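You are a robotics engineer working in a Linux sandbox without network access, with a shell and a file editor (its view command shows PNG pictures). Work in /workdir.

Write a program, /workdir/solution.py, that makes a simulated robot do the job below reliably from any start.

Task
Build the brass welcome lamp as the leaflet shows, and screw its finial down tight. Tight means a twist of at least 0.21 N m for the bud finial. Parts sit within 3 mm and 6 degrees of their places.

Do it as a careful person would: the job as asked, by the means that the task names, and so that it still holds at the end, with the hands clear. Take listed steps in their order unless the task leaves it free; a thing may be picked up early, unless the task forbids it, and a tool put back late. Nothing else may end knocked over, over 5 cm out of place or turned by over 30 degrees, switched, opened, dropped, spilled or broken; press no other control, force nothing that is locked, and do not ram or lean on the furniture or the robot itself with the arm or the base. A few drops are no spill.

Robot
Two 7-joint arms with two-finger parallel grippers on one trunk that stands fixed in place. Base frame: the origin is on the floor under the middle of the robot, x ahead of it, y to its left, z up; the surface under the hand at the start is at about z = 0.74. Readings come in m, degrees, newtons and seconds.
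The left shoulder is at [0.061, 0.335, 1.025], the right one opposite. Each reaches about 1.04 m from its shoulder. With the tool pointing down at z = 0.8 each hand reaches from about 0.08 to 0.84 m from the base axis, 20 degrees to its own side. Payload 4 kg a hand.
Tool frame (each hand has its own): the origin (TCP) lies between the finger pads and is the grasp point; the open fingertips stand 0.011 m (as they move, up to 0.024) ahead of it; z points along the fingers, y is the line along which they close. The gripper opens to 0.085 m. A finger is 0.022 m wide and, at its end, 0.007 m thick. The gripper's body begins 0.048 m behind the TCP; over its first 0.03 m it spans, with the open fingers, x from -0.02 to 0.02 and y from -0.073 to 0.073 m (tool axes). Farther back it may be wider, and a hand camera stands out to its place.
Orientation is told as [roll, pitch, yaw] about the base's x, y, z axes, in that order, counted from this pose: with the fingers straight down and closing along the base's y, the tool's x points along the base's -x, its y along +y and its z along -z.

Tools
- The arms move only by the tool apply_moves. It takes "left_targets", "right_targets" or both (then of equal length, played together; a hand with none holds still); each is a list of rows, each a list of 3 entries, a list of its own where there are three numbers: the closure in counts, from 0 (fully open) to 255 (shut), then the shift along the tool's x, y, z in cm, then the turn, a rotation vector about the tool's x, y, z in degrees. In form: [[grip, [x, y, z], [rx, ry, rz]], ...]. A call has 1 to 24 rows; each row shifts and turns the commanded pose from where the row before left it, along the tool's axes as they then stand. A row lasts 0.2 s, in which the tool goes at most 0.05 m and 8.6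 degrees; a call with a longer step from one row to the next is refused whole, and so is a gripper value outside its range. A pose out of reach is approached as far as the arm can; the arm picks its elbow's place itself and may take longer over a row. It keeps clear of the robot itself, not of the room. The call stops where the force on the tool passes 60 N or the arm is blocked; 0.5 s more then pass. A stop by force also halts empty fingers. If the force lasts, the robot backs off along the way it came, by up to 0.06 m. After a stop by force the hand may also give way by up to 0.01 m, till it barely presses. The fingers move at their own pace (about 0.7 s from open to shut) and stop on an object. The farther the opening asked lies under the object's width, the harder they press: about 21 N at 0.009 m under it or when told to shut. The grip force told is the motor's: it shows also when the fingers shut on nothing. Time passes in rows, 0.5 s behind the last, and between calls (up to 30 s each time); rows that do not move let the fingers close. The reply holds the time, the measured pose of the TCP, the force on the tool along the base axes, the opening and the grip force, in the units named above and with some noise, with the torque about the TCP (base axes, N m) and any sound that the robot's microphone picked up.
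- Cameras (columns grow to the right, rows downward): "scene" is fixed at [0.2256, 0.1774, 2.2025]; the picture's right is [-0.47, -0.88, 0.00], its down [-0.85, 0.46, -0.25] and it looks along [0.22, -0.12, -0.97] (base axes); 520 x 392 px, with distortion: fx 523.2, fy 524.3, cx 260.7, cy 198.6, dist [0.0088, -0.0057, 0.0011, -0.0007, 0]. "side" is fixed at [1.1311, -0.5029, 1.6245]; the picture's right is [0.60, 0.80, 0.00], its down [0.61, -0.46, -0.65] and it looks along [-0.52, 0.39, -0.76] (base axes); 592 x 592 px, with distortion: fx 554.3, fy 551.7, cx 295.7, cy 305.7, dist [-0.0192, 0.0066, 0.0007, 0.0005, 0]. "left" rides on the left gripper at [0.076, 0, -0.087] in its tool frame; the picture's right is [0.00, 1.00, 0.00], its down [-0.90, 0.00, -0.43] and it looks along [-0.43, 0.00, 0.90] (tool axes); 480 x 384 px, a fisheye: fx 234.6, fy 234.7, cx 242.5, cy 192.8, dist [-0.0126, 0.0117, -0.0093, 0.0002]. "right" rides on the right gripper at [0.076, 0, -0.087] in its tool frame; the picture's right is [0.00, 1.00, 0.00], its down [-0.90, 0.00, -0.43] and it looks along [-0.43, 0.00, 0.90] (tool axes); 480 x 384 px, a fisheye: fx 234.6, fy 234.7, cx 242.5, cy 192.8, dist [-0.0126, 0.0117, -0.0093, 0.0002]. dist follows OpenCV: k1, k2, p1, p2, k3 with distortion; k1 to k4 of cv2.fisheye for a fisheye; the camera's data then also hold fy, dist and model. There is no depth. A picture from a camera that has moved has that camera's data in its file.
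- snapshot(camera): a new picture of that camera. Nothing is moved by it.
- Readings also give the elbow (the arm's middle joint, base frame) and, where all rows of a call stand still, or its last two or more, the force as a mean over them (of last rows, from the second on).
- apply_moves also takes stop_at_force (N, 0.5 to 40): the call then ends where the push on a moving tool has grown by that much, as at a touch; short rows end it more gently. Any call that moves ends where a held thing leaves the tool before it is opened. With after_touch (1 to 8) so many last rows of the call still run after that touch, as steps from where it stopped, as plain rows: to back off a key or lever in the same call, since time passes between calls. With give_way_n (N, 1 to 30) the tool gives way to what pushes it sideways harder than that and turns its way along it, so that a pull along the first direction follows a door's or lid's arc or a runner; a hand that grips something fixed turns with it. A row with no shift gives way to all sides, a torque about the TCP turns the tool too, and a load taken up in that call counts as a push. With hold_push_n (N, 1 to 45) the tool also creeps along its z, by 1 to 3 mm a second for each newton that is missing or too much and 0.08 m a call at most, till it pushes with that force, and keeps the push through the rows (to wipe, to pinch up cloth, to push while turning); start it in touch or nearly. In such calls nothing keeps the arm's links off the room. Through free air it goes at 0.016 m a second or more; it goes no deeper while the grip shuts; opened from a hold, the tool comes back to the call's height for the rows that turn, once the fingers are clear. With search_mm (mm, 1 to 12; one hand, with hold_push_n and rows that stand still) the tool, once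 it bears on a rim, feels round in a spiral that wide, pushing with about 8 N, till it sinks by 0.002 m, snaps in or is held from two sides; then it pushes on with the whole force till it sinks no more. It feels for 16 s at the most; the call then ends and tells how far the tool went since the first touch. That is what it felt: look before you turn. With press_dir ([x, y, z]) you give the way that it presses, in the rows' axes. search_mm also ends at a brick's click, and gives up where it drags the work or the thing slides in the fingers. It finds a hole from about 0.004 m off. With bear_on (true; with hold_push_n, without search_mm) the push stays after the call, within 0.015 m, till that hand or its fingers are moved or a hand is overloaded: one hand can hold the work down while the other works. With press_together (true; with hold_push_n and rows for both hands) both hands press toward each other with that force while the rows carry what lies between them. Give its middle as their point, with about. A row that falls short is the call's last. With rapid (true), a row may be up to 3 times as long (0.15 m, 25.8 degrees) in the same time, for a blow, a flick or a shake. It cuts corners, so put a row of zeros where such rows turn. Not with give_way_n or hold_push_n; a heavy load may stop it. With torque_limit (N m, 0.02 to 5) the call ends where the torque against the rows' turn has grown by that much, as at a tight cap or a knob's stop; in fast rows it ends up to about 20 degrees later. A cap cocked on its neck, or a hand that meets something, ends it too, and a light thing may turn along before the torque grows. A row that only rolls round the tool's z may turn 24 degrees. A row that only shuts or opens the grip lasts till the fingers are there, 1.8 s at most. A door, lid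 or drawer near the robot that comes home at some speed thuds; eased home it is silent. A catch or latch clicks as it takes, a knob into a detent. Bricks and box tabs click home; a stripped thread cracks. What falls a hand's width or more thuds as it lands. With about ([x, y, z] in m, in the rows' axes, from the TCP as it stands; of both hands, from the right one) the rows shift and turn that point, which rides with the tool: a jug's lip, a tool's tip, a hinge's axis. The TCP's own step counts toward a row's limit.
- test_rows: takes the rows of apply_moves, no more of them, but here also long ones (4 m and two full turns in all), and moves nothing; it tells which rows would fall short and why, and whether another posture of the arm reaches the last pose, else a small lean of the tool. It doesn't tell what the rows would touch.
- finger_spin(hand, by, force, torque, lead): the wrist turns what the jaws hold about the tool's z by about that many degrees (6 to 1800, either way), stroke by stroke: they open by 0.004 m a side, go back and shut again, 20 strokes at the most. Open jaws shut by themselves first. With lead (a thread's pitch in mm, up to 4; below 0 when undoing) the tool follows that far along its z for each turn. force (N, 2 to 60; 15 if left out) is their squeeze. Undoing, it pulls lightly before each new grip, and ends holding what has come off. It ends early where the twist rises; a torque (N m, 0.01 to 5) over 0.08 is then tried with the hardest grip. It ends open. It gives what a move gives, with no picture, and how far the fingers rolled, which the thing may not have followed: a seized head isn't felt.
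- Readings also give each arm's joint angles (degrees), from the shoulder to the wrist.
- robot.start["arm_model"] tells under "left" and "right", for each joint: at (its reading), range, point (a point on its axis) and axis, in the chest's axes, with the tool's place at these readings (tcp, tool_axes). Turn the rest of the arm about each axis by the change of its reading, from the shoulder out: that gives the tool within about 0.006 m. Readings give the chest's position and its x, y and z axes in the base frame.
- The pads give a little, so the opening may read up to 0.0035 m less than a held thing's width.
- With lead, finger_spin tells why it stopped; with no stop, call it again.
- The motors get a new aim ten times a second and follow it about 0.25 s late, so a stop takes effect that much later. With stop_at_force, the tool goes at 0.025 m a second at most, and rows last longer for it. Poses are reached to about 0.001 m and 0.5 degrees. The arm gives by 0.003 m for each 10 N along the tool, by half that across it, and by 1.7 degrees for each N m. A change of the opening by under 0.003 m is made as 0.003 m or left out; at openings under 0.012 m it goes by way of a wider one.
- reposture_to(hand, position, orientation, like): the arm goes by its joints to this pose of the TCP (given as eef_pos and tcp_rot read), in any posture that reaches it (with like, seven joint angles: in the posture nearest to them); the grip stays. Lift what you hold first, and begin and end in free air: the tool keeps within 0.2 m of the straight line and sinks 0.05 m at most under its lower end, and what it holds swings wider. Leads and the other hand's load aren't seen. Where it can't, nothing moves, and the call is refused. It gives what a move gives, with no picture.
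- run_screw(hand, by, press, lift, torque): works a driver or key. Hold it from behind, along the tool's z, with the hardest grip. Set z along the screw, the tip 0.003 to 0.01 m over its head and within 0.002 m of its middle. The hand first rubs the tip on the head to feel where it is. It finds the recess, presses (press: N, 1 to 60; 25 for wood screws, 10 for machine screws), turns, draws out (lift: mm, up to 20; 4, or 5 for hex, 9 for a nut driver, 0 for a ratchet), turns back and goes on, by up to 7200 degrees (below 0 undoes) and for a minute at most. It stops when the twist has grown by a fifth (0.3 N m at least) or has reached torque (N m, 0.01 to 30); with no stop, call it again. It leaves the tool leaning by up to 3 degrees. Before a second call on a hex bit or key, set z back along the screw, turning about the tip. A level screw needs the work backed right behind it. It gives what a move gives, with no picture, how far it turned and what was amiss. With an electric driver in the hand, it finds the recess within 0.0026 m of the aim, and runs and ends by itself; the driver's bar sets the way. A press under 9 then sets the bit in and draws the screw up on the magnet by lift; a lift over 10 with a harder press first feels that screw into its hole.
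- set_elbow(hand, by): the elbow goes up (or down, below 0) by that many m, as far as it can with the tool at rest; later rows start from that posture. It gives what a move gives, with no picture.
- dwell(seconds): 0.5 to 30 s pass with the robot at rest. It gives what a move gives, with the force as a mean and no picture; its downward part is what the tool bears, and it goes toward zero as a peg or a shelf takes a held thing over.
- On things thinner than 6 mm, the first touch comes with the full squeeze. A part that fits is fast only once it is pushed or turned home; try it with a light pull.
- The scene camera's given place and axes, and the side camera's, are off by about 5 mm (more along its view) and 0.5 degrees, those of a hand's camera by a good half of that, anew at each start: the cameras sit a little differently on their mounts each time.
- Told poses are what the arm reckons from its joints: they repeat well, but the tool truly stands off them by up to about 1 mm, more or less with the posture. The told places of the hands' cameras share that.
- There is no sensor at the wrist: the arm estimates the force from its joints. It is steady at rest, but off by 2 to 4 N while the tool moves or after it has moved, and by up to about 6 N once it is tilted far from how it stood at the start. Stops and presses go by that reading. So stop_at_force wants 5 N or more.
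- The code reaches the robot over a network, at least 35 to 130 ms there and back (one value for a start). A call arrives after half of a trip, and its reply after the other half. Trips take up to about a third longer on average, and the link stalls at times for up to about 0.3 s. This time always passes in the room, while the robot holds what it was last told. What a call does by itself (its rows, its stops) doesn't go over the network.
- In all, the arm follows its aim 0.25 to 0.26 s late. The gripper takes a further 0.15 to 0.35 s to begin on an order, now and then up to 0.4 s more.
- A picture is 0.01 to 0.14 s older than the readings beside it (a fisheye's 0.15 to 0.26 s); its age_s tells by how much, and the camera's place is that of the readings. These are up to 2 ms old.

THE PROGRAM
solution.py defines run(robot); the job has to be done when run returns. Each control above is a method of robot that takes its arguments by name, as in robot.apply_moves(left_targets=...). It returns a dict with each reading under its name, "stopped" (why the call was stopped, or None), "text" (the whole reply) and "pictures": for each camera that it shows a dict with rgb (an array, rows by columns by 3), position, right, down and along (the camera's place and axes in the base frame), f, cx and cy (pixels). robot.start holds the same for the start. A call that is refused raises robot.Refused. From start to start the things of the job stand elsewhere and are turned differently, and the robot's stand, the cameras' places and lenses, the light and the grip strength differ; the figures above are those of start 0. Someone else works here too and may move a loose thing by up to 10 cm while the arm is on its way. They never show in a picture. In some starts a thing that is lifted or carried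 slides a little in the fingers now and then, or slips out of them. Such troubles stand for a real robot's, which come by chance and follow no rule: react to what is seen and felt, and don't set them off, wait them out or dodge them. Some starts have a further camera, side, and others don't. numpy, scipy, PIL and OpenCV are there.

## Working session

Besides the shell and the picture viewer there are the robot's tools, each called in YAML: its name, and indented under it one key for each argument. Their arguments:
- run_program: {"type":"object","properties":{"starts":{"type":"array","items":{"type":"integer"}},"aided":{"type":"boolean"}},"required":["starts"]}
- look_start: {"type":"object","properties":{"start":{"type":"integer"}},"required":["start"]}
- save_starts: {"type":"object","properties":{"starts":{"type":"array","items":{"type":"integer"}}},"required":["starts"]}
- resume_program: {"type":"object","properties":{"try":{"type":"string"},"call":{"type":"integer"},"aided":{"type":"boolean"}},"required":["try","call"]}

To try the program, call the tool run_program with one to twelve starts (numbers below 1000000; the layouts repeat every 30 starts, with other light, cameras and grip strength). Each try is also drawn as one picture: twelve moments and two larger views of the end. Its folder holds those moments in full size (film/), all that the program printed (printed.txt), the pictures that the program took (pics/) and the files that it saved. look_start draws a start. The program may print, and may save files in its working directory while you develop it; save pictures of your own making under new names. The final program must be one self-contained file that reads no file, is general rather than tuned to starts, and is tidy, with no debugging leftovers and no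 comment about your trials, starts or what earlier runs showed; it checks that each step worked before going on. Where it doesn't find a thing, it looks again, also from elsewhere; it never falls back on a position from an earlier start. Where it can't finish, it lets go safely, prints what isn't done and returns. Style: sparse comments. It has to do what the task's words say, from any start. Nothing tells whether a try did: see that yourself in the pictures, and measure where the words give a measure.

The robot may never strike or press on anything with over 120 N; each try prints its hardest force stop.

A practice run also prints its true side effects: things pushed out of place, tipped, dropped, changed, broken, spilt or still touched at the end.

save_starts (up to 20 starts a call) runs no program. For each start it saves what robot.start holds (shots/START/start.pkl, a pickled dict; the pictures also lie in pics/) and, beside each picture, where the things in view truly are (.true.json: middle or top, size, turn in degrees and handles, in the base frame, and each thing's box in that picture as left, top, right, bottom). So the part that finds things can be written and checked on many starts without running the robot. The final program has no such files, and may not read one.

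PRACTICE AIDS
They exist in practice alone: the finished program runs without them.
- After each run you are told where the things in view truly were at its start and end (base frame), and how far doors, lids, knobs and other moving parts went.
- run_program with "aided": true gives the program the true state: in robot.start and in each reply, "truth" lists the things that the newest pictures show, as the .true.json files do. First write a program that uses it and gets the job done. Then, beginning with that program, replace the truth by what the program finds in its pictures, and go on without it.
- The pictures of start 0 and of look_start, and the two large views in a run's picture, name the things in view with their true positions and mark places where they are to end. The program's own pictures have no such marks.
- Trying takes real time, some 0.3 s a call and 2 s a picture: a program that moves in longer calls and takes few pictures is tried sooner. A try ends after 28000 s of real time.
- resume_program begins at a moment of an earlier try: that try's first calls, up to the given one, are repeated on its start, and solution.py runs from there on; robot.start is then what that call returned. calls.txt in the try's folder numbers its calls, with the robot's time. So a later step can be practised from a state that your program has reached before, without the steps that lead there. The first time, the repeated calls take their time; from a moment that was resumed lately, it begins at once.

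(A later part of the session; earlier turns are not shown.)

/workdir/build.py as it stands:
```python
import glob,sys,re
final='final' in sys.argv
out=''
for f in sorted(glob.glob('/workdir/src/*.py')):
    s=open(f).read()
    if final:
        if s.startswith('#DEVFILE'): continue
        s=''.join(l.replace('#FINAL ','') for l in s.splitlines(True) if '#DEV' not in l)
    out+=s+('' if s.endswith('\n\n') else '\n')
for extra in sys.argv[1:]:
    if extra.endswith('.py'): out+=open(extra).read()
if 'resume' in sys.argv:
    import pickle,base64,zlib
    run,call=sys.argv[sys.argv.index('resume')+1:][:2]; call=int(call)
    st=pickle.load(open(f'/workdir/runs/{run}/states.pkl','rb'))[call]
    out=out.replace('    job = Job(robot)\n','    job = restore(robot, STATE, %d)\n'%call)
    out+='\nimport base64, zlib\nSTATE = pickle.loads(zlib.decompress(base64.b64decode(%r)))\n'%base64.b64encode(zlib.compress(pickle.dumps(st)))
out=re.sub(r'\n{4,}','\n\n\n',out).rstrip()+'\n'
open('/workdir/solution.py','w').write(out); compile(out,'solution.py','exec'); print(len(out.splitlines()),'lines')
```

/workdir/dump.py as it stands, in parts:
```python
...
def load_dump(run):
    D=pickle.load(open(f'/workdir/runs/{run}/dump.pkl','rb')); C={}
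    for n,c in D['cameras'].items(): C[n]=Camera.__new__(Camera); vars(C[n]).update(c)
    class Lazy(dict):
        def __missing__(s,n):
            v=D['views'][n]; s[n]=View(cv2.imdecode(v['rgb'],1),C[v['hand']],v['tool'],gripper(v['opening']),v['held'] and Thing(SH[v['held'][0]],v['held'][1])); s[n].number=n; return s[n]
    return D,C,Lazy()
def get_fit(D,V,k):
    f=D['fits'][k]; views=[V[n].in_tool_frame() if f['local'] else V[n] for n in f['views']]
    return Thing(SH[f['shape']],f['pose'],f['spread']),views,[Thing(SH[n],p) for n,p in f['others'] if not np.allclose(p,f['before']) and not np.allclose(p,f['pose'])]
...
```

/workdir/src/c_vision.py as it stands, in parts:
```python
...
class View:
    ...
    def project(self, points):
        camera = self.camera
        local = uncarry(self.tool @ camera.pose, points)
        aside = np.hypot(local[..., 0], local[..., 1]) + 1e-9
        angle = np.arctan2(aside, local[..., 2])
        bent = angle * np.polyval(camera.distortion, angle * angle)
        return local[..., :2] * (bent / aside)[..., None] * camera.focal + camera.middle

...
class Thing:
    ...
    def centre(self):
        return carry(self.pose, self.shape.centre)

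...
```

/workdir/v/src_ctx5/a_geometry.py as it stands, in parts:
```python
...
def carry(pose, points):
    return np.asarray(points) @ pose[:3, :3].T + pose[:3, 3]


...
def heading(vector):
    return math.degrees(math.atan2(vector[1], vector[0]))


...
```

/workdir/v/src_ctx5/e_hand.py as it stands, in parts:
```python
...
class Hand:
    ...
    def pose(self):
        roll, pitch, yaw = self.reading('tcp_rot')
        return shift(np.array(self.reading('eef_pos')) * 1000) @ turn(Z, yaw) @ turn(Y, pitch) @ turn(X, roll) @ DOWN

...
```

```bash
cd /workdir && cat src/e_hand.py src/f_plan.py
```

```text
# ---------------------------------------------------------------- moving a hand

DOWN = np.diag([-1.0, 1, -1, 1])
UPPER_ARM, FOREARM, WRIST = 420.8, 314.3, 309.5
MID_RANGE = np.array([0, 0, 0, 81.2, 0, 61, 0])
HALF_RANGE = np.array([95, 180, 1, 57.7, 120, 49, 158])
LEVERS = np.array([13, 13, 0, 10, 5.5, 5.5, 5])


class Setback(Exception):
    """A step went wrong in a way that a fresh look may mend."""


def tilt_of(tool):
    return angle_between(tool[:3, 2], -Z)


def above(pose, height):
    return shift(height * Z) @ pose


class Hand:
    def __init__(self, robot, name):
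        self.robot, self.name, self.readings = robot, name, robot.start
        self.side = 1 if name == 'left' else -1
        self.shoulder = np.array(robot.start['chest position']) * 1000 + [60, 330 * self.side, 0]
        self.home = shift(380, 480 * self.side, 1110) @ turn(Z, 180) @ DOWN
        self.camera = Camera(robot.start['pictures'][name], self.pose)
        self.asked, self.held, self.grip, self.way_out = self.opening, None, None, None

    def reading(self, name):
        return self.readings[f'{self.name}_{name}']

    @property
    def pose(self):
        roll, pitch, yaw = self.reading('tcp_rot')
        return shift(np.array(self.reading('eef_pos')) * 1000) @ turn(Z, yaw) @ turn(Y, pitch) @ turn(X, roll) @ DOWN

    @property
    def opening(self):
        return min(self.reading('width') * 1000, FULL_OPENING)

    def posture(self, tool):
        """The joint angles for that pose with the elbow up."""
        way = tool[:3, 3] - WRIST * tool[:3, 2] - self.shoulder
        azimuth, span = heading(way), min(max(math.sqrt(way @ way), 110), 735)
        lean = math.degrees(math.atan2(math.hypot(way[0], way[1]), way[2])
                            - math.acos((UPPER_ARM ** 2 + span ** 2 - FOREARM ** 2) / (2 * UPPER_ARM * span)))
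        bend = math.degrees(math.acos((span ** 2 - UPPER_ARM ** 2 - FOREARM ** 2) / (2 * UPPER_ARM * FOREARM)))
        wrist = (turn(Y, -lean - bend) @ turn(Z, -azimuth) @ tool)[:3, :3]
        flex = math.degrees(math.acos(min(wrist[2, 2], 1)))
        return np.array([azimuth, lean, 0, bend, heading(wrist[:2, 2]), flex, heading((wrist[2, 0], -wrist[2, 1]))])

    def tool_at(self, angles):
        azimuth, lean, _, bend, twist, flex, roll = angles
        elbow = shift(self.shoulder) @ turn(Z, azimuth) @ turn(Y, lean) @ shift(UPPER_ARM * Z) @ turn(Y, bend)
        return elbow @ shift(FOREARM * Z) @ turn(Z, twist) @ turn(Y, flex) @ turn(Z, roll - 180) @ shift(WRIST * Z)

    def strain(self, tool):
        """About 0 in the middle of the joints' ranges, 1 and more near their ends, infinite beyond."""
        if length(tool[:3, 3] - WRIST * tool[:3, 2] - self.shoulder) > 721:
            return math.inf
        angles = self.posture(tool)
        if (np.abs(angles - MID_RANGE) > HALF_RANGE).any():
            return math.inf
        return (((angles - MID_RANGE) / (0.95 * HALF_RANGE)) ** 4).sum()

    def reaches(self, poses):
        return all(self.strain(pose) < math.inf for pose in poses)

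    def forearm(self, tool):
        """Points along the forearm, in the tool frame."""
        twist, flex, roll = self.posture(tool)[4:]
        way = (turn(Z, 180 - roll) @ turn(Y, -flex))[:3, 2]
        return -WRIST * Z - np.outer((50, 120, 190), way)

    def call(self, control, /, **arguments):
        try:
            self.readings = getattr(self.robot, control)(**arguments)
        except self.robot.Refused as reason:
            raise Setback(f'a move was refused: {reason}') from None
        note_call(self, control, arguments)  #DEV
        stopped = self.readings['stopped']
        if self.held and (self.opening < self.grip.width - 5.5 or 'left the tool' in (stopped or '')):
            self.held = None
            raise Setback(f'the {self.name} hand lost what it held')
        return stopped

    def row(self, start, end):
        step = inverse(start) @ end
        count = round(255 * (1 - np.clip(self.asked / FULL_OPENING, 0, 1)))
        return [count, (step[:3, 3] / 10).tolist(), rotation_of(step).tolist()]

    def send(self, poses, **options):
        poses = [self.pose, *poses]
        rows = [self.row(start, end) for start, end in zip(poses, poses[1:])]
        for first in range(0, len(rows), 24):
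            stopped = self.call('apply_moves', **{f'{self.name}_targets': rows[first:first + 24]}, **options)
            if stopped:
                return stopped
        return None

    def follow(self, poses):
        stopped = self.send(poses)
        if not stopped and 5 < length(self.pose[:3, 3] - poses[-1][:3, 3]) < 30:
            stopped = self.send(between(self.pose, poses[-1], 8.0))
        if stopped or length(self.pose[:3, 3] - poses[-1][:3, 3]) > 10:
            raise Setback(f'the {self.name} hand did not get through: {stopped}')

    def move(self, goal, step=25.0):
        self.follow(between(self.pose, goal, step))

    def settle(self, goal, tolerance=0.35):
        for _ in range(4):
            error = step_between(self.pose, goal, np.zeros(3))
            if length(error[:3]) < tolerance and length(error[3:]) < 0.4:
                break
            self.move(goal, 10.0)

    def come_down(self, goal):
        """Stops just over the goal, in steps that each make good the last one's error."""
        for height, step in ((9, 10.0), (6.5, 3.0), (4.5, 3.0), (2.5, 3.0)):
            self.move(above(goal, height), step)

    def feel(self, goal, force, step):
        """Moves till the goal or a touch, and tells whether there was a touch."""
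        return bool(self.send(between(self.pose, goal, step), stop_at_force=force))

    def press_down(self, level):
        """Lowers the held part with no pull to the side, and tells whether it came to rest at about that level."""
        for _ in range(4):
            if self.pose[2, 3] > level + 6:
                self.feel(above(self.pose, level + 4 - self.pose[2, 3]), 9, 5.0)
        for force in (6, 9, 12):
            self.feel(above(self.pose, max(level - 3 - self.pose[2, 3], -10)), force, 0.7)
            note('seated', self.pose[2, 3] - level)  #DEV
            if self.pose[2, 3] < level + 1.8:
                break
        return self.pose[2, 3] < level + 2.8

    def set_opening(self, opening):
        self.asked = opening
        self.send([self.pose])

    def spin(self, angle, torque):
        """Screws what lies between the fingers down by that angle, and tells whether the twist stopped it."""
        stopped = self.call('finger_spin', hand=self.name, by=angle, force=20, torque=torque, lead=PITCH)
        self.asked = self.opening
        return 'twist' in (stopped or '')

    def let_go(self):
        self.held = None
        if self.grip:
            self.set_opening(max(self.grip.opening, self.opening))
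        self.grip = None

    def back_out(self):
        """Goes straight to the pose from which the hand came into a tight place."""
        if self.way_out is not None:
            self.move(self.way_out, 8.0 if self.held else 12.0)
        self.way_out = None

    def view(self, rgb, tool):
        return View(rgb, self.camera, tool, gripper(self.opening + 1.5 * bool(self.held)), self.held)

    def look(self):
        self.send([self.pose])
        rgb = np.asarray(self.robot.snapshot(camera=self.name)['pictures'][self.name]['rgb'])
        CALLS[0] += 1  #DEV
        view = self.view(rgb, self.pose)
        note_view(view)  #DEV
        return view

    def straighten(self):
        """Brings the arm home in the posture that the plans assume."""
        angles = self.posture(self.home) * [-self.side, 1, 1, 1, self.side, 1, self.side]
        self.call('reposture_to', hand=self.name, position=(self.home[:3, 3] / 1000).tolist(),
                  orientation=[0, 0, 180], like=angles.tolist())

    def as_thing(self):
        return Thing(gripper(self.opening), self.pose)


# ---------------------------------------------------------------- keeping clear

FAR = 14.0
CRUISE = TABLE + 110


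def table_clearance(tool, opening):
    shape = gripper(opening)
    return (carry(tool, shape.corners)[..., 2].min(1) - shape.room).min() - TABLE


class Obstacles:
    def __init__(self, things):
        self.skins = [carry(thing.pose, thing.shape.skin) for thing in things]
        self.centres = np.array([thing.centre for thing in things]).reshape(-1, 3)
        self.radii = np.array([thing.shape.radius for thing in things])

    def clearance(self, hand, tool, opening, held=None):
        """How far the hand, its forearm and what it holds stay from the things, up to FAR."""
        shape, forearm = gripper(opening), hand.forearm(tool)
        lows, highs = np.r_[shape.lows, forearm - 50], np.r_[shape.highs, forearm + 50]
        room, least = np.r_[shape.room, 5, 5, 5], FAR
        centres = uncarry(tool, self.centres)
        near = box_distance(centres[:, None], lows, highs) - self.radii[:, None] - room < FAR
        for index in np.flatnonzero(near.any(1)):
            boxes, points = near[index], uncarry(tool, self.skins[index])
            points = points[((points > lows[boxes].min(0) - 20) & (points < highs[boxes].max(0) + 20)).all(1)]
            if len(points):
                least = min(least, (box_distance(points[:, None], lows[boxes], highs[boxes]) - room[boxes]).min())
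        if held:
            for index in np.flatnonzero(length(centres - held.centre) - self.radii < held.shape.radius + FAR):
                least = min(least, held.distance(uncarry(tool, self.skins[index])).min())
        return least

    def allow(self, hand, poses, margin):
        """Whether the hand can go through these poses without unwinding its wrist or coming too near."""
        if not hand.reaches(poses) or np.abs(np.diff([*map(hand.posture, poses)], axis=0)).max(initial=0) > 60:
            return False
        return all(self.clearance(hand, pose, hand.opening, hand.held) >= margin for pose in poses)


def lifted(hand, tool, level):
    """The pose raised to that level, and drawn toward the shoulder if it is then out of reach."""
    tool = above(tool, max(level - tool[2, 3], 0))
    inward = unit((hand.shoulder - tool[:3, 3]) * [1, 1, 0])
    return next((pose for pose in (shift(inward * far) @ tool for far in range(0, 200, 20))
                 if hand.strain(pose) < 2.2), tool)


def route(hand, goal, obstacles):
    """Poses that lead the hand to the goal, as low and as direct as the things allow, or None."""
    start = hand.pose
    if not hand.reaches([goal]):
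        return None

    def leg(first, last, margin):
        for winding in (0, 1) if margin > 8 else (0,):
            poses = between(first, last, 25.0 if hand.held else 35.0, winding)
            if obstacles.allow(hand, [first, *poses], margin):
                return poses
        return None

    margins = [min(obstacles.clearance(hand, pose, hand.opening, hand.held) - 1.5, 10) for pose in (start, goal)]
    lowest = max(min(start[2, 3], goal[2, 3]), CRUISE)
    for level in sorted({lowest, *(level for level in (930, 990, 1050, 1110) if level > lowest)}):
        stops, poses = [start, lifted(hand, start, level), lifted(hand, goal, level), goal], []
        for first, last, margin in zip(stops, stops[1:], (margins[0], 10, margins[1])):
            part = leg(first, last, margin)
            if part is None:
                break
            poses += part
        else:
            return poses

    def free(pose):
        far = [length(pose[:3, 3] - end[:3, 3]) for end in (start, goal)]
        margin = min(10, margins[0] + 0.08 * far[0], margins[1] + 0.08 * far[1])
        floor = min(CRUISE, start[2, 3] + 0.3 * far[0], goal[2, 3] + 0.3 * far[1]) - 2
        inside = pose[2, 3] > floor and pose[0, 3] > 280 and tilt_of(pose) < 70
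        return inside and obstacles.clearance(hand, pose, hand.opening, hand.held) >= margin

    return wander(hand, start, goal, free)


def wander(hand, start, goal, free):
    """A way of free poses, found by growing a tree of random steps from each end till the two meet."""

    def leg(first, last):
        count = int(np.abs(last - first) @ LEVERS / 20) + 1
        poses = [hand.tool_at(angles) for angles in np.linspace(first, last, count + 1)[1:]]
        return poses if all(free(pose) for phase in (2, 0, 1, 3) for pose in poses[phase::4]) else None

    random = np.random.default_rng(0)
    trees = [[(hand.posture(pose), [pose])] for pose in (start, goal)]
    for attempt in range(800):
        tree, far_tree = trees[attempt % 2], trees[1 - attempt % 2]
        angles, poses = tree[int(len(tree) * random.random() ** 2)]
        aim = nudged(poses[-1], random.normal((0, 0, 35, 0, 0, 0), (45, 45, 35, 12, 12, 15)), poses[-1][:3, 3])
        step = hand.reaches([aim]) and leg(angles, hand.posture(aim))
        if step:
            tree.append((hand.posture(aim), poses + step))
            far_angles, far_poses = min(far_tree, key=lambda node: np.abs(node[0] - tree[-1][0]) @ LEVERS)
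            link = leg(tree[-1][0], far_angles)
            if link:
                poses = poses + step + link + far_poses[-2::-1]
                poses = poses[::-1] if attempt % 2 else poses
                return poses[2:-1:2] + [goal]
    return None

# ---------------------------------------------------------------- grips and plans

Grip = collections.namedtuple('Grip', 'pose width opening cost')
Plan = collections.namedtuple('Plan', 'hand part grip way')
SPINS = [turn(Z, angle) for angle in range(0, 360, 15)]
PITCHES = (0, 20, -20, -32, -40, 45, -45)
ANY_PITCH = range(-165, 181, 15)
HOVER = 60.0
STEEPEST = 53.0


def pinches(width, point, depth, pitches=PITCHES, corner=0, spare=14.0, frame=np.eye(4), cost=0.0):
    """Grips that put the point that far behind the fingertips; corner 1 or -1 puts it near the pads' low or high corner."""
    grips = []
    for pitch in pitches:
        on_pad = -9 * corner * np.clip(pitch / 25, -1, 1), 0, tip_depth(width) - depth
        pose = frame @ shift(point) @ turn(Y, pitch) @ DOWN @ inverse(shift(on_pad))
        grips.append(Grip(pose, width, min(width + spare, FULL_OPENING), cost + (wrap(pitch, 90 if abs(pitch) > 70 else 360) / 55) ** 2))
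    return grips


def all_round(*families):
    return [grip._replace(pose=spin @ grip.pose) for grips in families for grip in grips for spin in SPINS]


def either_way(*families):
    return [grip._replace(pose=grip.pose @ turn(Z, roll)) for grips in families for grip in grips for roll in (0, 180)]


def lengthwise(rest):
    """Upright grips on the two ends of an arm that lies on its side."""
    frame = shift(carry(rest, (ARM.low[0], 0, 18))) @ turn(Z, heading(rest[:3, 0]) + 90)
    return pinches(80, (0, -40, 0), 2.6, (0,), frame=inverse(rest) @ frame, cost=0.5)


GRIPS = {
    FOOT: all_round(pinches(8, 62 * Z, 12, (-40, -48), spare=28)),
    BELL: all_round(pinches(29.4, 33 * Z, 7)),
    LARGE_DISH: all_round(pinches(26, 9 * Z, 2.5, corner=1)),
    BALL: all_round(pinches(38, 20 * Z, 8)),
    HUB: all_round(pinches(78, 6 * Z, 2.5, corner=1)),
    CAP: all_round(pinches(63, 4.5 * Z, 2.5, corner=1, spare=10)),
    SPOOL: all_round(pinches(28, 43.6 * Z, 7)),
    SMALL_DISH: all_round(pinches(26, 11 * Z, 2.5, corner=1, spare=10)),
    FINIAL: all_round(pinches(32, 17.5 * Z, 7, (0,))),
    CUP: all_round(pinches(38, 21 * Z, 6)),
    ARM: either_way(pinches(ARM_WIDTH, (16, 0, 20), 3, (0, 16, 30), spare=13),
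                    pinches(ARM_WIDTH, (25, 0, 27), 7, (-16, 0, 16, 30, 44), spare=13, cost=0.4)),
}
SPARE_GRIPS = {
    BELL: all_round(pinches(45, 5 * Z, 5, ANY_PITCH, cost=0.3), pinches(29.4, 33 * Z, 4, (60, -60, 75, -75))),
    BALL: all_round(pinches(38, 20 * Z, 8, ANY_PITCH, cost=0.3)),
    HUB: all_round(*(pinches(78, 10 * Z, 2.5, ANY_PITCH, corner, cost=0.3) for corner in (1, -1))),
    CAP: all_round(*(pinches(63, 4 * Z, 2.5, ANY_PITCH, corner, cost=0.3) for corner in (1, -1))),
    SPOOL: all_round(pinches(28, 43.6 * Z, 5, ANY_PITCH, cost=0.3)),
    FINIAL: all_round(pinches(32, 17.5 * Z, 7, (42, -42, 47, -47)), pinches(32, 17.5 * Z, 7, ANY_PITCH, cost=0.3)),
    CUP: all_round(pinches(38, 21 * Z, 5, ANY_PITCH, cost=0.3),
                   *(pinches(38, 21 * Z, 3, (120, -120, 135, -135, 150, -150, 180), corner, cost=0.6) for corner in (1, -1))),
    ARM: either_way(*map(lengthwise, ARM.rests[1:]),
                    *(pinches(width, point, depth, range(-64, 49, 16), spare=10, cost=0.5) for width, point, depth in (
                        (ARM_WIDTH, (22, 0, 24), 4), (ARM_WIDTH, (36, 0, 28), 5), (22, (PEG_AT, 0, 26), 4)))),
}
TENON_GRIPS = either_way(*(pinches(TENON_HEIGHT, (-3, -side * TENON_HEIGHT / 2, 0), 3.4, (6,), frame=turn(X, -side * 90))
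                           for side in (-1, 1)))


class Passage:
    """Rates the straight way on which a hand comes to a pose to grip or to let go."""

    def __init__(self, things, own, distance, margin, slack=0.0):
        self.things, self.own = Obstacles(things), Obstacles(own)
        self.distance, self.margin, self.slack, self.known = distance, margin, slack, {}

    def remembered(self, rate, hand, tool, way, *more):
        key = rate.__name__, hand.name, (tool.round(2) + 0.0).tobytes(), way[2] == 1, *more
            self.known[key] = rate(hand, tool, way, *more)

    def strain(self, hand, tool, way):
        if tilt_of(tool) > STEEPEST + 3 * self.slack:
            return math.inf
        return max(hand.strain(tool), hand.strain(shift(way * self.distance) @ tool))

    def tightness(self, hand, tool, way, width, opening):
        poses = [shift(way * far) @ tool for far in np.linspace(0, self.distance, int(self.distance / 18) + 2)]
        if table_clearance(tool, width) < 0.4 - self.slack / 2 or not hand.reaches(poses):
            return math.inf
        least, own = self.things.clearance(hand, tool, width), 4.0
        for pose in poses:
            least = min(least, self.things.clearance(hand, pose, opening))
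            own = min(own, self.own.clearance(hand, pose, opening))
            if min(least - self.margin, own - 0.4) < -self.slack:
                return math.inf
        return 2 * (1 - least / FAR) ** 3 + 1.5 * (1 - own / 4) ** 2


def cheapest(options):
    """Each option is a choice and the passages that it takes; they are looked at closely only while they can win."""
    rated = [(cost + sum(passage.remembered(passage.strain, *where[:3]) for passage, *where in passages),
              choice, passages) for cost, choice, passages in options]
    least, best = math.inf, None
    for cost, choice, passages in sorted(rated, key=lambda entry: entry[0]):
        if cost >= least:
            break
        for passage, *where in passages:
            if cost < least:
                cost += passage.remembered(passage.tightness, *where)
        if cost < least:
            least, best = cost, choice
    return least, best


def all_grips(shape):
    return GRIPS[shape] + SPARE_GRIPS.get(shape, [])


def rolled(shape, pose):
    """The poses in which a part that lies in that pose looks the same."""
    return [pose] if shape is ARM or abs(pose[2, 2]) > 0.99 else [pose @ spin for spin in SPINS]


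def can_rest(shape, rest, grip):
    """Whether the grip can set its part down in that way."""
    tools = (pose @ grip.pose for pose in rolled(shape, above(rest, TABLE)))
    return any(tilt_of(tool) < STEEPEST and table_clearance(tool, grip.width) > 0.4 for tool in tools)


@functools.cache
def upright_grips(shape):
    return [grip for grip in all_grips(shape) if tilt_of(shape.rests[0] @ grip.pose) < STEEPEST]


def ways_to_take(hands, part, grips, passage):
    for hand in hands:
        for grip in grips:
            tool = part.pose @ grip.pose
            for cost, way in ((0.0, Z), (1.5, -tool[:3, 2])):
                if passage.remembered(passage.strain, hand, tool, way) < math.inf:
                    yield grip.cost + cost, Plan(hand, part, grip, way), [(passage, hand, tool, way, *grip[1:3])]


def ways_to_carry(takes, goals, leaving):
    for cost, plan, passages in takes:
        for goal in goals:
            tool = goal @ plan.grip.pose
            if tool[2, 2] < -0.5 and leaving.remembered(leaving.strain, plan.hand, tool, Z) < math.inf:
                yield cost, plan, passages + [(leaving, plan.hand, tool, Z, *plan.grip[1:3])]


def hands_apart(first, second):
    """Whether two hands can come to these grips on one part, and leave them, without touching."""
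    backs = [shift(-far * Z) for far in (0, 15, 30)]
    pairs = [(first.pose, second.pose @ back) for back in backs] + [(first.pose @ back, second.pose) for back in backs]
    return all(gripper(second.opening).distance(carry(inverse(b) @ a, gripper(first.opening).skin)).min() > 5
               for a, b in pairs)


def ways_to_meet(giver, given, taker, grips, passage):
    """Poses in the air at which the taker, coming from its own side, can grip what the giver holds."""
    for grip in filter(functools.partial(hands_apart, given), grips):
        first, second = given.pose[:3, 2], grip.pose[:3, 2]
        up, left, axes = -unit(first + second), unit(second - first) * giver.side, np.eye(4)
        axes[:3, :3] = np.cross(left, up), left, up
        for x, y, z, yaw in itertools.product((420, 500, 580), (-240, -120, 0, 120, 240), (110, 190, 270), (-25, 0, 25)):
            pose = shift(x, y, TABLE + z) @ turn(Z, yaw) @ axes
            passages = [(passage, hand, pose @ each.pose, -(pose @ each.pose)[:3, 2], *each[1:3])
                        for hand, each in ((giver, given), (taker, grip))]
            yield grip.cost + z / 200, (pose, grip), passages
```

```bash
cd /workdir && ls runs | tail -12; cat rep.py; grep -v '^ \.' runs/028_start11/log.txt | grep -E 'STEP|SETBACK|survey|BOLDER' | tail -20 | cut -c1-200
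```

```text
023_start5
024_start5
025_start0
025_start10
025_start11
025_start7
025_start8
025_start9
026_start10
027_start10
028_start11
028_start8
"""python3 rep.py NNN : digest of a batch"""
import sys,glob,re,numpy as np
for d in sorted(g for a in sys.argv[1:] for g in glob.glob(f'/workdir/runs/{a}*')):
    try: L=open(d+'/log.txt').read().split('\n')
    except FileNotFoundError: print(d,'no log'); continue
    out=[]; step=''; last=''
    for l in L:
        if l.startswith('STEP'): step=l[5:].split(' call')[0]; call=l.split('call ')[1].split()[0]; last=l
        elif l.startswith('survey'):
            n=l.count("', ")-l[l.index(')] ['):].count("', ") if ')] [' in l else 0; out.append(f'survey{n}')
        elif l.startswith(('SETBACK','TROUBLE')): out.append(f'\n   [{call}] {step}: {l[:110]}')
        elif l.startswith('SET ASIDE'): out.append('aside:'+l[10:].split(' [')[0])
        elif l.startswith('HAND OVER'): out.append('HANDOVER')
        elif l.startswith('TIGHT'): out.append(l[:15])
        elif l.startswith(('RESEATED','FINAL')): out.append(l[:150])
        elif l.startswith('peck') and not l.startswith('peck -0.2 0 '): out.append('+') if out and out[-1][-1]=='+' or out and out[-1]==f'peck({step}@{call})' else out.append(f'peck({step}@{call})')
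        elif l.startswith('PLACED'):
            v=np.array([float(x) for x in l[l.index('[')+1:l.index(']')].split()])
            if np.linalg.norm(v[:3])>2.6 or np.linalg.norm(v[3:5])>3 or (abs(v[5])>2 and 'large' not in step): out.append(f'OFF({step}@{call} {v})')
    print(d.split('/')[-1],'placed',sum(l.startswith('PLACED') for l in L),last[last.find('cpu'):],'|',' '.join(out))
STEP arm call 653 cpu 40 clock 770 MB 308
BOLDER 3.0
STEP arm call 653 cpu 40 clock 770 MB 308
BOLDER 4.5
SETBACK the arm lies where neither hand can take it
STEP survey call 653 cpu 41 clock 770 MB 308
survey [('oil cup', 489, -441, 753, 1.14, 0), ('oil cup', 694, -270, 753, 1.07, 0), ('oil cup', 768, 71, 753, 1.06, 0), ('oil cup', 768, -350, 753, 1.04, 0), ('oil cup', 487, -39, 753, 1.0, 0), ('oil 
STEP arm call 709 cpu 48 clock 837 MB 316
BOLDER 0.0
STEP arm call 709 cpu 48 clock 837 MB 316
BOLDER 1.5
STEP arm call 709 cpu 48 clock 837 MB 316
BOLDER 3.0
STEP arm call 709 cpu 48 clock 837 MB 316
BOLDER 4.5
SETBACK the arm lies where neither hand can take it
STEP survey call 709 cpu 48 clock 837 MB 316
survey [('oil cup', 489, -441, 753, 1.12, 0), ('oil cup', 768, -350, 753, 1.07, 0), ('oil cup', 694, -270, 753, 1.06, 0), ('oil cup', 747, -76, 753, 1.05, 0), ('oil cup', 767, 71, 753, 1.01, 0), ('oil
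STEP arm call 765 cpu 56 clock 908 MB 324
BOLDER 0.0
```

```bash
cd /workdir && grep -E 'STEP|SETBACK' runs/028_start11/log.txt | sed -n 8,26p | cut -c1-120; python3 build.py resume 028_start11 541
```

```text
STEP hub call 268 cpu 20 clock 272 MB 267
STEP arm call 314 cpu 21 clock 325 MB 267
STEP arm call 358 cpu 21 clock 381 MB 267
STEP arm call 403 cpu 22 clock 436 MB 267
STEP arm call 446 cpu 22 clock 492 MB 267
STEP arm call 491 cpu 23 clock 550 MB 267
STEP arm call 541 cpu 24 clock 631 MB 267
STEP arm call 541 cpu 24 clock 631 MB 267
STEP arm call 541 cpu 24 clock 632 MB 267
STEP arm call 541 cpu 24 clock 632 MB 267
SETBACK the arm lies where neither hand can take it
STEP survey call 541 cpu 24 clock 632 MB 267
STEP arm call 597 cpu 32 clock 699 MB 301
STEP arm call 597 cpu 33 clock 699 MB 301
STEP arm call 597 cpu 33 clock 699 MB 301
STEP arm call 597 cpu 33 clock 699 MB 301
SETBACK the arm lies where neither hand can take it
STEP survey call 597 cpu 33 clock 699 MB 301
STEP arm call 653 cpu 40 clock 770 MB 308
2062 lines
```

resume_program:
  try: "028_start11"
  call: 541

```text
start 11: the program ran to its end; ended at 1500 s after 489 calls; force stops 0; side effects: wl holder is still touched; picture: runs/029_start11/film.png
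truly, at the start (base frame, m): lamp foot middle [0.645, 0.048, 0.858], turned 73.0 degrees; bell sleeve middle [0.459, 0.172, 0.758], turned -127.0 degrees; large drip dish middle [0.68, 0.23, 0.749], turned -90.0 degrees; ball sleeve middle [0.702, 0.343, 0.76], turned -136.0 degrees; arm hub middle [0.519, 0.456, 0.752], turned -81.0 degrees; lamp arm middle [0.541, -0.215, 0.754], turned -80.0 degrees; oil cup middle [0.488, -0.039, 0.753], turned -178.0 degrees; lamp arm middle [0.67, -0.43, 0.75], turned 75.0 degrees; oil cup middle [0.749, -0.076, 0.753], turned -142.0 degrees; lamp arm middle [0.635, -0.068, 0.75], turned -3.0 degrees; oil cup middle [0.489, -0.441, 0.753], turned -101.0 degrees; lamp arm middle [0.677, -0.158, 0.75], turned 110.0 degrees; oil cup middle [0.769, 0.071, 0.753], turned -34.0 degrees; lamp arm middle [0.447, -0.232, 0.75], turned 113.0 degrees; oil cup middle [0.77, -0.35, 0.753], turned -119.0 degrees; lamp arm middle [0.457, -0.093, 0.75], turned 170.0 degrees
truly, at the end (base frame, m): lamp foot middle [0.54, 0.053, 0.858], turned 66.0 degrees; bell sleeve middle [0.54, 0.052, 0.785], turned -108.0 degrees; large drip dish middle [0.54, 0.052, 0.812], turned -105.0 degrees; ball sleeve middle [0.54, 0.052, 0.841], turned -170.0 degrees; arm hub middle [0.539, 0.053, 0.873], turned -148.0 degrees; lamp arm middle [0.541, -0.215, 0.754], turned -80.0 degrees; oil cup middle [0.488, -0.039, 0.753], turned -178.0 degrees; lamp arm middle [0.59, 0.084, 0.882], turned 32.0 degrees; oil cup middle [0.749, -0.076, 0.753], turned -142.0 degrees; lamp arm middle [0.487, 0.082, 0.882], turned 152.0 degrees; oil cup middle [0.489, -0.441, 0.753], turned -101.0 degrees; lamp arm middle [0.541, -0.007, 0.882], turned -88.0 degrees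; oil cup middle [0.769, 0.071, 0.753], turned -34.0 degrees; lamp arm middle [0.592, 0.025, 0.882], turned -28.0 degrees; oil cup middle [0.77, -0.35, 0.753], turned -119.0 degrees; lamp arm middle [0.538, 0.112, 0.882], turned 92.0 degrees
Not done:  10
```

```bash
cd /workdir && grep -v '^ \.' runs/029_start11/log.txt | cut -c1-220 | head -70
```

```text
STEP survey call 542 cpu 1 clock 577 MB 178
survey [('oil cup', 489, -441, 753, 1.13, 0), ('oil cup', 487, -39, 753, 1.12, 0), ('oil cup', 693, -270, 753, 1.09, 0), ('oil cup', 767, 71, 753, 1.08, 0), ('oil cup', 768, -349, 753, 1.04, 0), ('oil cup', 747, -76, 753
STEP arm call 598 cpu 17 clock 649 MB 259
BOLDER 0.0
STEP arm call 598 cpu 17 clock 649 MB 259
BOLDER 1.5
STEP arm call 598 cpu 17 clock 649 MB 259
BOLDER 3.0
STEP arm call 598 cpu 17 clock 649 MB 259
SET ASIDE arm [ 539.7 -215.8  754.8] to [ 577.2 -479.4] right (80, 85.3, 0.5) can_take tilt 88 90
fit 0 confirm arm score 0.85 at [ 552.7 -179.9  751.3] moved [ 0.2  0.3  0.3  1.2 -1.9 -0.3] doubt [0.57, 0.35, 1.03]
SETBACK the fingers met something on the way to the arm
STEP survey call 611 cpu 18 clock 670 MB 259
survey [('oil cup', 489, -441, 753, 1.09, 0), ('oil cup', 487, -39, 753, 1.09, 0), ('oil cup', 768, -350, 753, 1.08, 0), ('oil cup', 694, -270, 753, 1.07, 0), ('oil cup', 767, 71, 753, 1.06, 0), ('oil cup', 747, -75, 753
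STEP arm call 669 cpu 34 clock 743 MB 272
SET ASIDE arm [ 539.6 -215.7  754.4] to [ 576.3 -479.4] right (80, 85.3, 0.5) can_take tilt 89 90
fit 1 confirm arm score 0.85 at [ 553.  -179.9  752.2] moved [ 0.6  0.2  1.7  2.2 -0.8 -1. ] doubt [0.57, 0.36, 1.05]
SETBACK the fingers met something on the way to the arm
STEP survey call 683 cpu 35 clock 766 MB 272
survey [('oil cup', 489, -441, 753, 1.13, 0), ('oil cup', 488, -39, 753, 1.1, 0), ('oil cup', 769, -350, 753, 1.07, 0), ('oil cup', 694, -270, 753, 1.06, 0), ('oil cup', 768, 71, 753, 1.06, 0), ('oil cup', 747, -76, 753,
STEP arm call 741 cpu 53 clock 841 MB 277
SET ASIDE arm [ 539.6 -215.6  754.5] to [ 576.3 -479.4] right (80, 85.3, 0.5) can_take tilt 90 90
fit 2 confirm arm score 0.85 at [ 552.5 -179.8  751.1] moved [ 0.1  0.3  0.4  0.9 -0.6 -0.3] doubt [0.55, 0.37, 1.04]
SETBACK the fingers met something on the way to the arm
STEP survey call 752 cpu 53 clock 862 MB 277
survey [('oil cup', 487, -38, 753, 1.13, 0), ('oil cup', 489, -441, 753, 1.12, 0), ('oil cup', 767, 71, 753, 1.08, 0), ('oil cup', 693, -270, 753, 1.05, 0), ('oil cup', 747, -76, 753, 1.03, 0), ('oil cup', 768, -350, 753
STEP arm call 810 cpu 70 clock 935 MB 277
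SET ASIDE arm [ 539.7 -215.5  754.9] to [ 577.2 -479.4] right (80, 85.3, 0.5) can_take tilt 90 90
fit 3 confirm arm score 0.85 at [ 552.6 -179.7  751.1] moved [ 0.2  0.2  0.3  1.5  0.7 -0.4] doubt [0.54, 0.36, 1.03]
SETBACK the fingers met something on the way to the arm
STEP survey call 822 cpu 71 clock 955 MB 277
survey [('oil cup', 487, -39, 753, 1.12, 0), ('oil cup', 489, -441, 753, 1.1, 0), ('oil cup', 694, -270, 753, 1.07, 0), ('oil cup', 767, 71, 753, 1.06, 0), ('oil cup', 768, -350, 753, 1.03, 0), ('oil cup', 747, -75, 753,
STEP arm call 880 cpu 89 clock 1029 MB 284
SET ASIDE arm [ 539.6 -215.7  754.4] to [ 576.3 -479.4] right (80, 85.3, 0.5) can_take tilt 88 90
fit 4 confirm arm score 0.84 at [ 552.8 -179.7  751.5] moved [ 0.3  0.5  1.2  1.1 -2.  -0.2] doubt [0.57, 0.37, 1.05]
SETBACK the fingers met something on the way to the arm
STEP survey call 892 cpu 90 clock 1050 MB 284
survey [('oil cup', 489, -441, 753, 1.12, 0), ('oil cup', 488, -39, 753, 1.11, 0), ('oil cup', 694, -270, 753, 1.09, 0), ('oil cup', 768, -349, 753, 1.08, 0), ('oil cup', 768, 71, 753, 1.04, 0), ('oil cup', 747, -75, 753
STEP arm call 950 cpu 107 clock 1120 MB 295
SET ASIDE arm [ 539.6 -215.4  754.6] to [ 576.3 -479.4] right (80, 85.3, 0.5) can_take tilt 89 90
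fit 5 confirm arm score 0.83 at [ 552.8 -179.9  751.7] moved [ 0.4 -0.1  1.1  1.6 -0.9 -0.5] doubt [0.54, 0.35, 1.01]
SETBACK the fingers met something on the way to the arm
STEP survey call 961 cpu 108 clock 1140 MB 295
survey [('oil cup', 489, -441, 753, 1.13, 0), ('oil cup', 487, -39, 753, 1.12, 0), ('oil cup', 768, 71, 753, 1.08, 0), ('oil cup', 693, -270, 753, 1.06, 0), ('oil cup', 747, -76, 753, 1.04, 0), ('oil cup', 768, -350, 753
STEP arm call 1019 cpu 122 clock 1209 MB 295
SET ASIDE arm [ 539.7 -215.5  754.8] to [ 577.2 -479.4] right (80, 85.3, 0.5) can_take tilt 90 90
fit 6 confirm arm score 0.86 at [ 552.7 -179.7  751.5] moved [ 0.4  0.2  0.5  1.6  0.  -0.7] doubt [0.52, 0.35, 1.02]
SETBACK the fingers met something on the way to the arm
```

```bash
cd /workdir && awk '/SET ASIDE/{n++} n==1' runs/029_start11/log.txt | cut -c1-200 | head -20; awk '/SET ASIDE/{n++} n==2' runs/029_start11/log.txt | cut -c1-200 | sed -n 7,16p; cat dump.py | head -50; grep -n -A22 '^ARM\b\|^ARM =' src/b_shapes.py | head -60; grep -n 'RACK' src/b_shapes.py
```

```text
SET ASIDE arm [ 539.7 -215.8  754.8] to [ 577.2 -479.4] right (80, 85.3, 0.5) can_take tilt 88 90
 .599 r appl 15  t862 [ 539.6 -215.9  821.4] F [-0.1 -0.8  0. ] w85.3 M [-0.05, 0.24, 0.12]   
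 .600 r appl 1  t863 [ 539.2 -216.2  821.3] F [-0.3 -0.9  0.2] w85.3 M [-0.08, 0.22, 0.12]   
 .601 r appl 2  t864 [ 542.1 -235.4  821.1] F [-0.4  0.4 -1. ] w85.3 M [-0.15, 0.05, 0.18]   
 .602 r appl 1  t865 [ 542.2 -235.4  821.2] F [-0.3  0.4 -1.1] w85.3 M [-0.15, 0.06, 0.18]   
 .604 r appl 4  t866 [ 535.9 -195.9  821.4] F [ 0.1 -1.3 -0.7] w85.3 M [0.04, 0.12, 0.13]   
 .605 r appl 1  t867 [ 536.  -196.2  821.4] F [ 0.1 -1.3 -0.8] w85.3 M [0.04, 0.12, 0.13]   
fit 0 confirm arm score 0.85 at [ 552.7 -179.9  751.3] moved [ 0.2  0.3  0.3  1.2 -1.9 -0.3] doubt [0.57, 0.35, 1.03]
 .607 r appl 2  t868 [ 539.5 -216.6  819.7] F [-0.8  0.8  0.7] w85.3 M [-0.39, 0.1, 0.25]   
 .608 r appl 1  t869 [ 541.  -215.7  820.8] F [ 0.2 -0.7 -0.3] w85.3 M [-0.06, 0.14, 0.29]   
 .609 r appl 1  t870 [ 539.7 -215.3  820.2] F [-0.9 -0.9 -0.6] w85.3 M [-0.03, 0.04, 0.23]   
 .610 r appl 11 {'stop_at_force': 8} t873 [ 539.8 -215.1  768.1] F [-0.3 -1.1  1.6] w85.3 M [0.08, 0.01, 0.19]   
 .611 r appl 5 {'stop_at_force': 6} t874 [ 539.7 -215.2  767.8] F [ 0.7 -1.  -0.5] w85.3 M [0.07, 0.18, 0.09]  row 4 (right hand): TOUCH 
SETBACK the fingers met something on the way to the arm
STEP survey call 611 cpu 18 clock 670 MB 259
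 .612 r appl 1  t875 [ 539.7 -214.7  768.1] F [ 0.6 -1.5  0.8] w85.3 M [0.27, 0.21, 0.06]   
 .613 r appl 5  t877 [ 540.1 -216.4  819.9] F [ 0.4  0.7 -0.8] w85.3 M [-0.14, 0.01, 0.3]   
 .614 r appl 14  t880 [ 379.6 -480.4 1109.4] F [-0.1 -0.5 -0.7] w85.3 M [-0.1, 0.01, 0.24]   
 .615 r repo 0  t881 [ 380.1 -480.2 1110.5] F [ 0.  -0.3 -0.8] w85.3 M [-0.2, 0.03, 0.18]   
 .616 l appl 1  t882 [ 379.7  479.9 1110.5] F [-0.1  1.1 -0.9] w85.3 M [-0.12, -0.06, -0.08]   
 .676 r appl 1  t971 [ 536.2 -196.1  820. ] F [ 0.7 -1.5  0. ] w85.3 M [0.15, -0.01, 0.18]   
fit 1 confirm arm score 0.85 at [ 553.  -179.9  752.2] moved [ 0.6  0.2  1.7  2.2 -0.8 -1. ] doubt [0.57, 0.36, 1.05]
 .678 r appl 3  t973 [ 540.6 -215.5  820.6] F [-0.2  1.5 -1.2] w85.3 M [-0.27, 0.03, -0.05]   
 .679 r appl 1  t974 [ 539.5 -216.9  820.3] F [ 0.3  0.7 -0.6] w85.3 M [-0.16, 0.15, -0.04]   
 .680 r appl 1  t974 [ 540.7 -214.8  821.8] F [-0.5 -1.3  0.4] w85.3 M [-0.02, 0.13, 0.1]   
 .681 r appl 1  t975 [ 540.5 -216.2  820.1] F [-0.6 -0.6 -1.1] w85.3 M [-0.15, 0.15, 0.02]   
 .682 r appl 11 {'stop_at_force': 8} t978 [ 539.7 -215.6  767.8] F [-0.7 -1.4  2.5] w85.3 M [0.01, -0.01, 0.34]   
 .683 r appl 4 {'stop_at_force': 6} t979 [ 539.4 -215.1  767.4] F [ 0.2 -0.4  1.2] w85.3 M [0.01, 0.08, 0.18]  row 4 (right hand): TOUCH 
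SETBACK the fingers met something on the way to the arm
STEP survey call 683 cpu 35 clock 766 MB 272
"""python3 dump.py RUN fit [fit...] : overlays of recorded fits -> v/d.png"""
from dev import *
SH={s.name:s for s in (*KIT,RACK,LEAFLET)}
Camera.size=np.array([480,384])
def load_dump(run):
    D=pickle.load(open(f'/workdir/runs/{run}/dump.pkl','rb')); C={}
    for n,c in D['cameras'].items(): C[n]=Camera.__new__(Camera); vars(C[n]).update(c)
    class Lazy(dict):
        def __missing__(s,n):
            v=D['views'][n]; s[n]=View(cv2.imdecode(v['rgb'],1),C[v['hand']],v['tool'],gripper(v['opening']),v['held'] and Thing(SH[v['held'][0]],v['held'][1])); s[n].number=n; return s[n]
    return D,C,Lazy()
def get_fit(D,V,k):
    f=D['fits'][k]; views=[V[n].in_tool_frame() if f['local'] else V[n] for n in f['views']]
    return Thing(SH[f['shape']],f['pose'],f['spread']),views,[Thing(SH[n],p) for n,p in f['others'] if not np.allclose(p,f['before']) and not np.allclose(p,f['pose'])]
def surveys(run):
    """lists of the views of each survey"""
    D,C,V=load_dump(run); L=open(f'/workdir/runs/{run}/log.txt').read().split('\n'); out=[]; last=0
    for l in L:
        if l.startswith(' .'): last=int(l.split()[0][1:])
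        if l.startswith('survey'): out.append([n for n in sorted(D['views']) if n<=last+1][-16:])
    return D,C,V,out
if __name__=='__main__':
    D,C,V=load_dump(sys.argv[1]); ims=[]
    for k in sys.argv[2:]:
        k,_,sel=k.partition(':'); t,views,others=get_fit(D,V,int(k))
        if sel: views=[views[int(c)] for c in sel]
        for v in views:
            im=draw(v,[t],others,size=(400,400)); cv2.putText(im,f'{k}/{v.number}',(3,14),0,0.5,(255,255,255),1); ims.append(im)
    mont(ims,'/workdir/v/d.png',min(3,len(ims)))
165:ARM = Shape('arm', [
166-    Slab([(-6.8, 0), (6.8, 0), (6.8, TENON_DEPTH), (12.6, TENON_DEPTH), (26.4, 21.6), (31.6, 23.4), (58, 17.9),
167-          (58, 26), (39, 32), (29.4, 33.3), (25.9, 31.8), (13, 20.6), (-6.8, 20.6)], ARM_WIDTH),
168-    Turned([(AXIS, 16.3), (5.5, 16.5), (10.2, 23), (11, PAD_TOP), (2.6, PAD_TOP), (2.4, 36), (1.5, 37), (AXIS, 37)],
169-           x=PEG_AT)], ((0, 16), (90, -6), (-90, -6)), 360)
170-RACK = Shape('rack', [Slab([(-50, 0), (50, 0), (50, 6), (44, 6), (44, 23), (28, 24), (28, 6), (-16.5, 6), (-16.5, 20),
171-                            (-50, 20)], 240)], period=360)
172-LEAFLET = Shape('leaflet', [Slab([(0, 0), (190, 0), (165, 258), (157, 258)], 424)], period=360)
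173-PAD = [(-11, -40), (11, -40), (11, 7), (9.8, 9.7), (7, 10.9), (-7, 10.9), (-9.8, 9.7), (-11, 7)]
174-PAD_BACK = [(-7.5, -40), (7.5, -40), (7.5, 2), (-7.5, 2)]
175-FINGERS = Shape('open fingers', [Slab(corners, width, side * y) for side in (-1, 1)
176-                                 for corners, width, y in ((PAD, 6.6, 45.95), (PAD_BACK, 10, 50.8))])
177-KIT = {FOOT: 1, BELL: 1, LARGE_DISH: 1, BALL: 1, HUB: 1, ARM: 6, CAP: 1, SPOOL: 1, SMALL_DISH: 1, FINIAL: 1, CUP: 6}
178-
170:RACK = Shape('rack', [Slab([(-50, 0), (50, 0), (50, 6), (44, 6), (44, 23), (28, 24), (28, 6), (-16.5, 6), (-16.5, 20),
```

```bash
cd /workdir && python3 dump.py 029_start11 0 1
```

```text
(no output)
```

View /workdir/v/d.png

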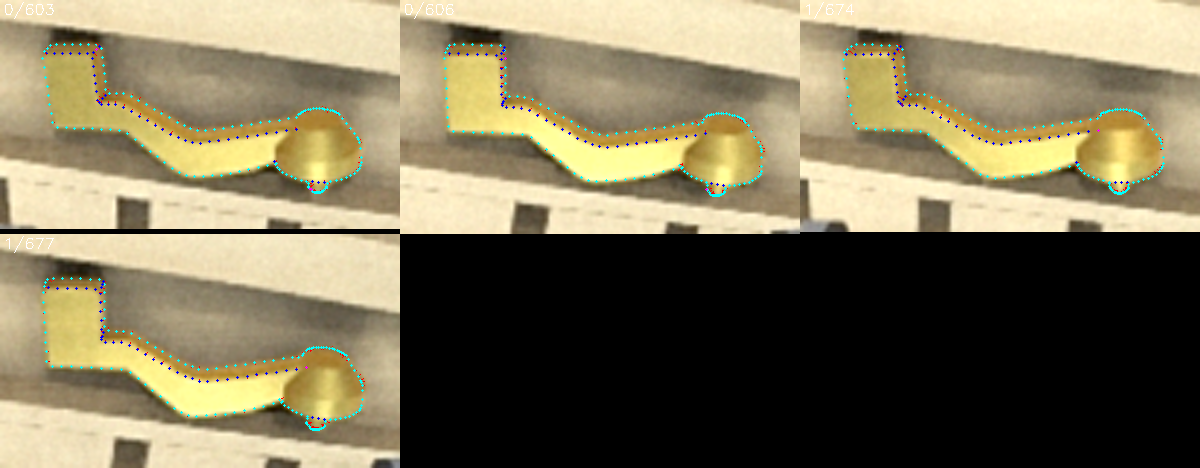

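```bash
cd /workdir && cat > t31.py <<'E'
from dump import *
D,C,V=load_dump('029_start11')
t,views,others=get_fit(D,V,0)
print([ (o.shape.name,o.pose[:3,3].round(1),round(heading(o.pose[:3,0]))) for o in others])
ims=[]
for v in views:
    tool=v.tool.copy(); tool[:3,3]=[539.7,-215.2,767.8]
    im=cv2.resize(v.rgb,None,fx=5,fy=5,interpolation=cv2.INTER_CUBIC)[...,::-1].copy()
    for s in (-1,1):
        P=carry(tool,np.array([[-11,s*42.6,11],[11,s*42.6,11],[11,s*49.5,11],[-11,s*49.5,11]]))
        uv=v.project(P); uv=uv[0] if isinstance(uv,tuple) else uv
        cv2.polylines(im,[((uv+0.5)*5).astype(np.int32)],True,(0,0,255),1)
    c=v.project(t.centre[None]); c=c[0] if isinstance(c,tuple) else c
    x,y=(c[0]*5).astype(int)
    ims.append(im[max(y-250,0):y+250,max(x-600,0):x+600])
cv2.imwrite('v/d.png',np.concatenate([i[:500,:1100] for i in ims]))
E
python3 t31.py
```

```text
[('rack', array([ 539.4, -260. ,  740. ]), 0), ('oil cup', array([ 693.4, -270.1,  740. ]), 0)]
```

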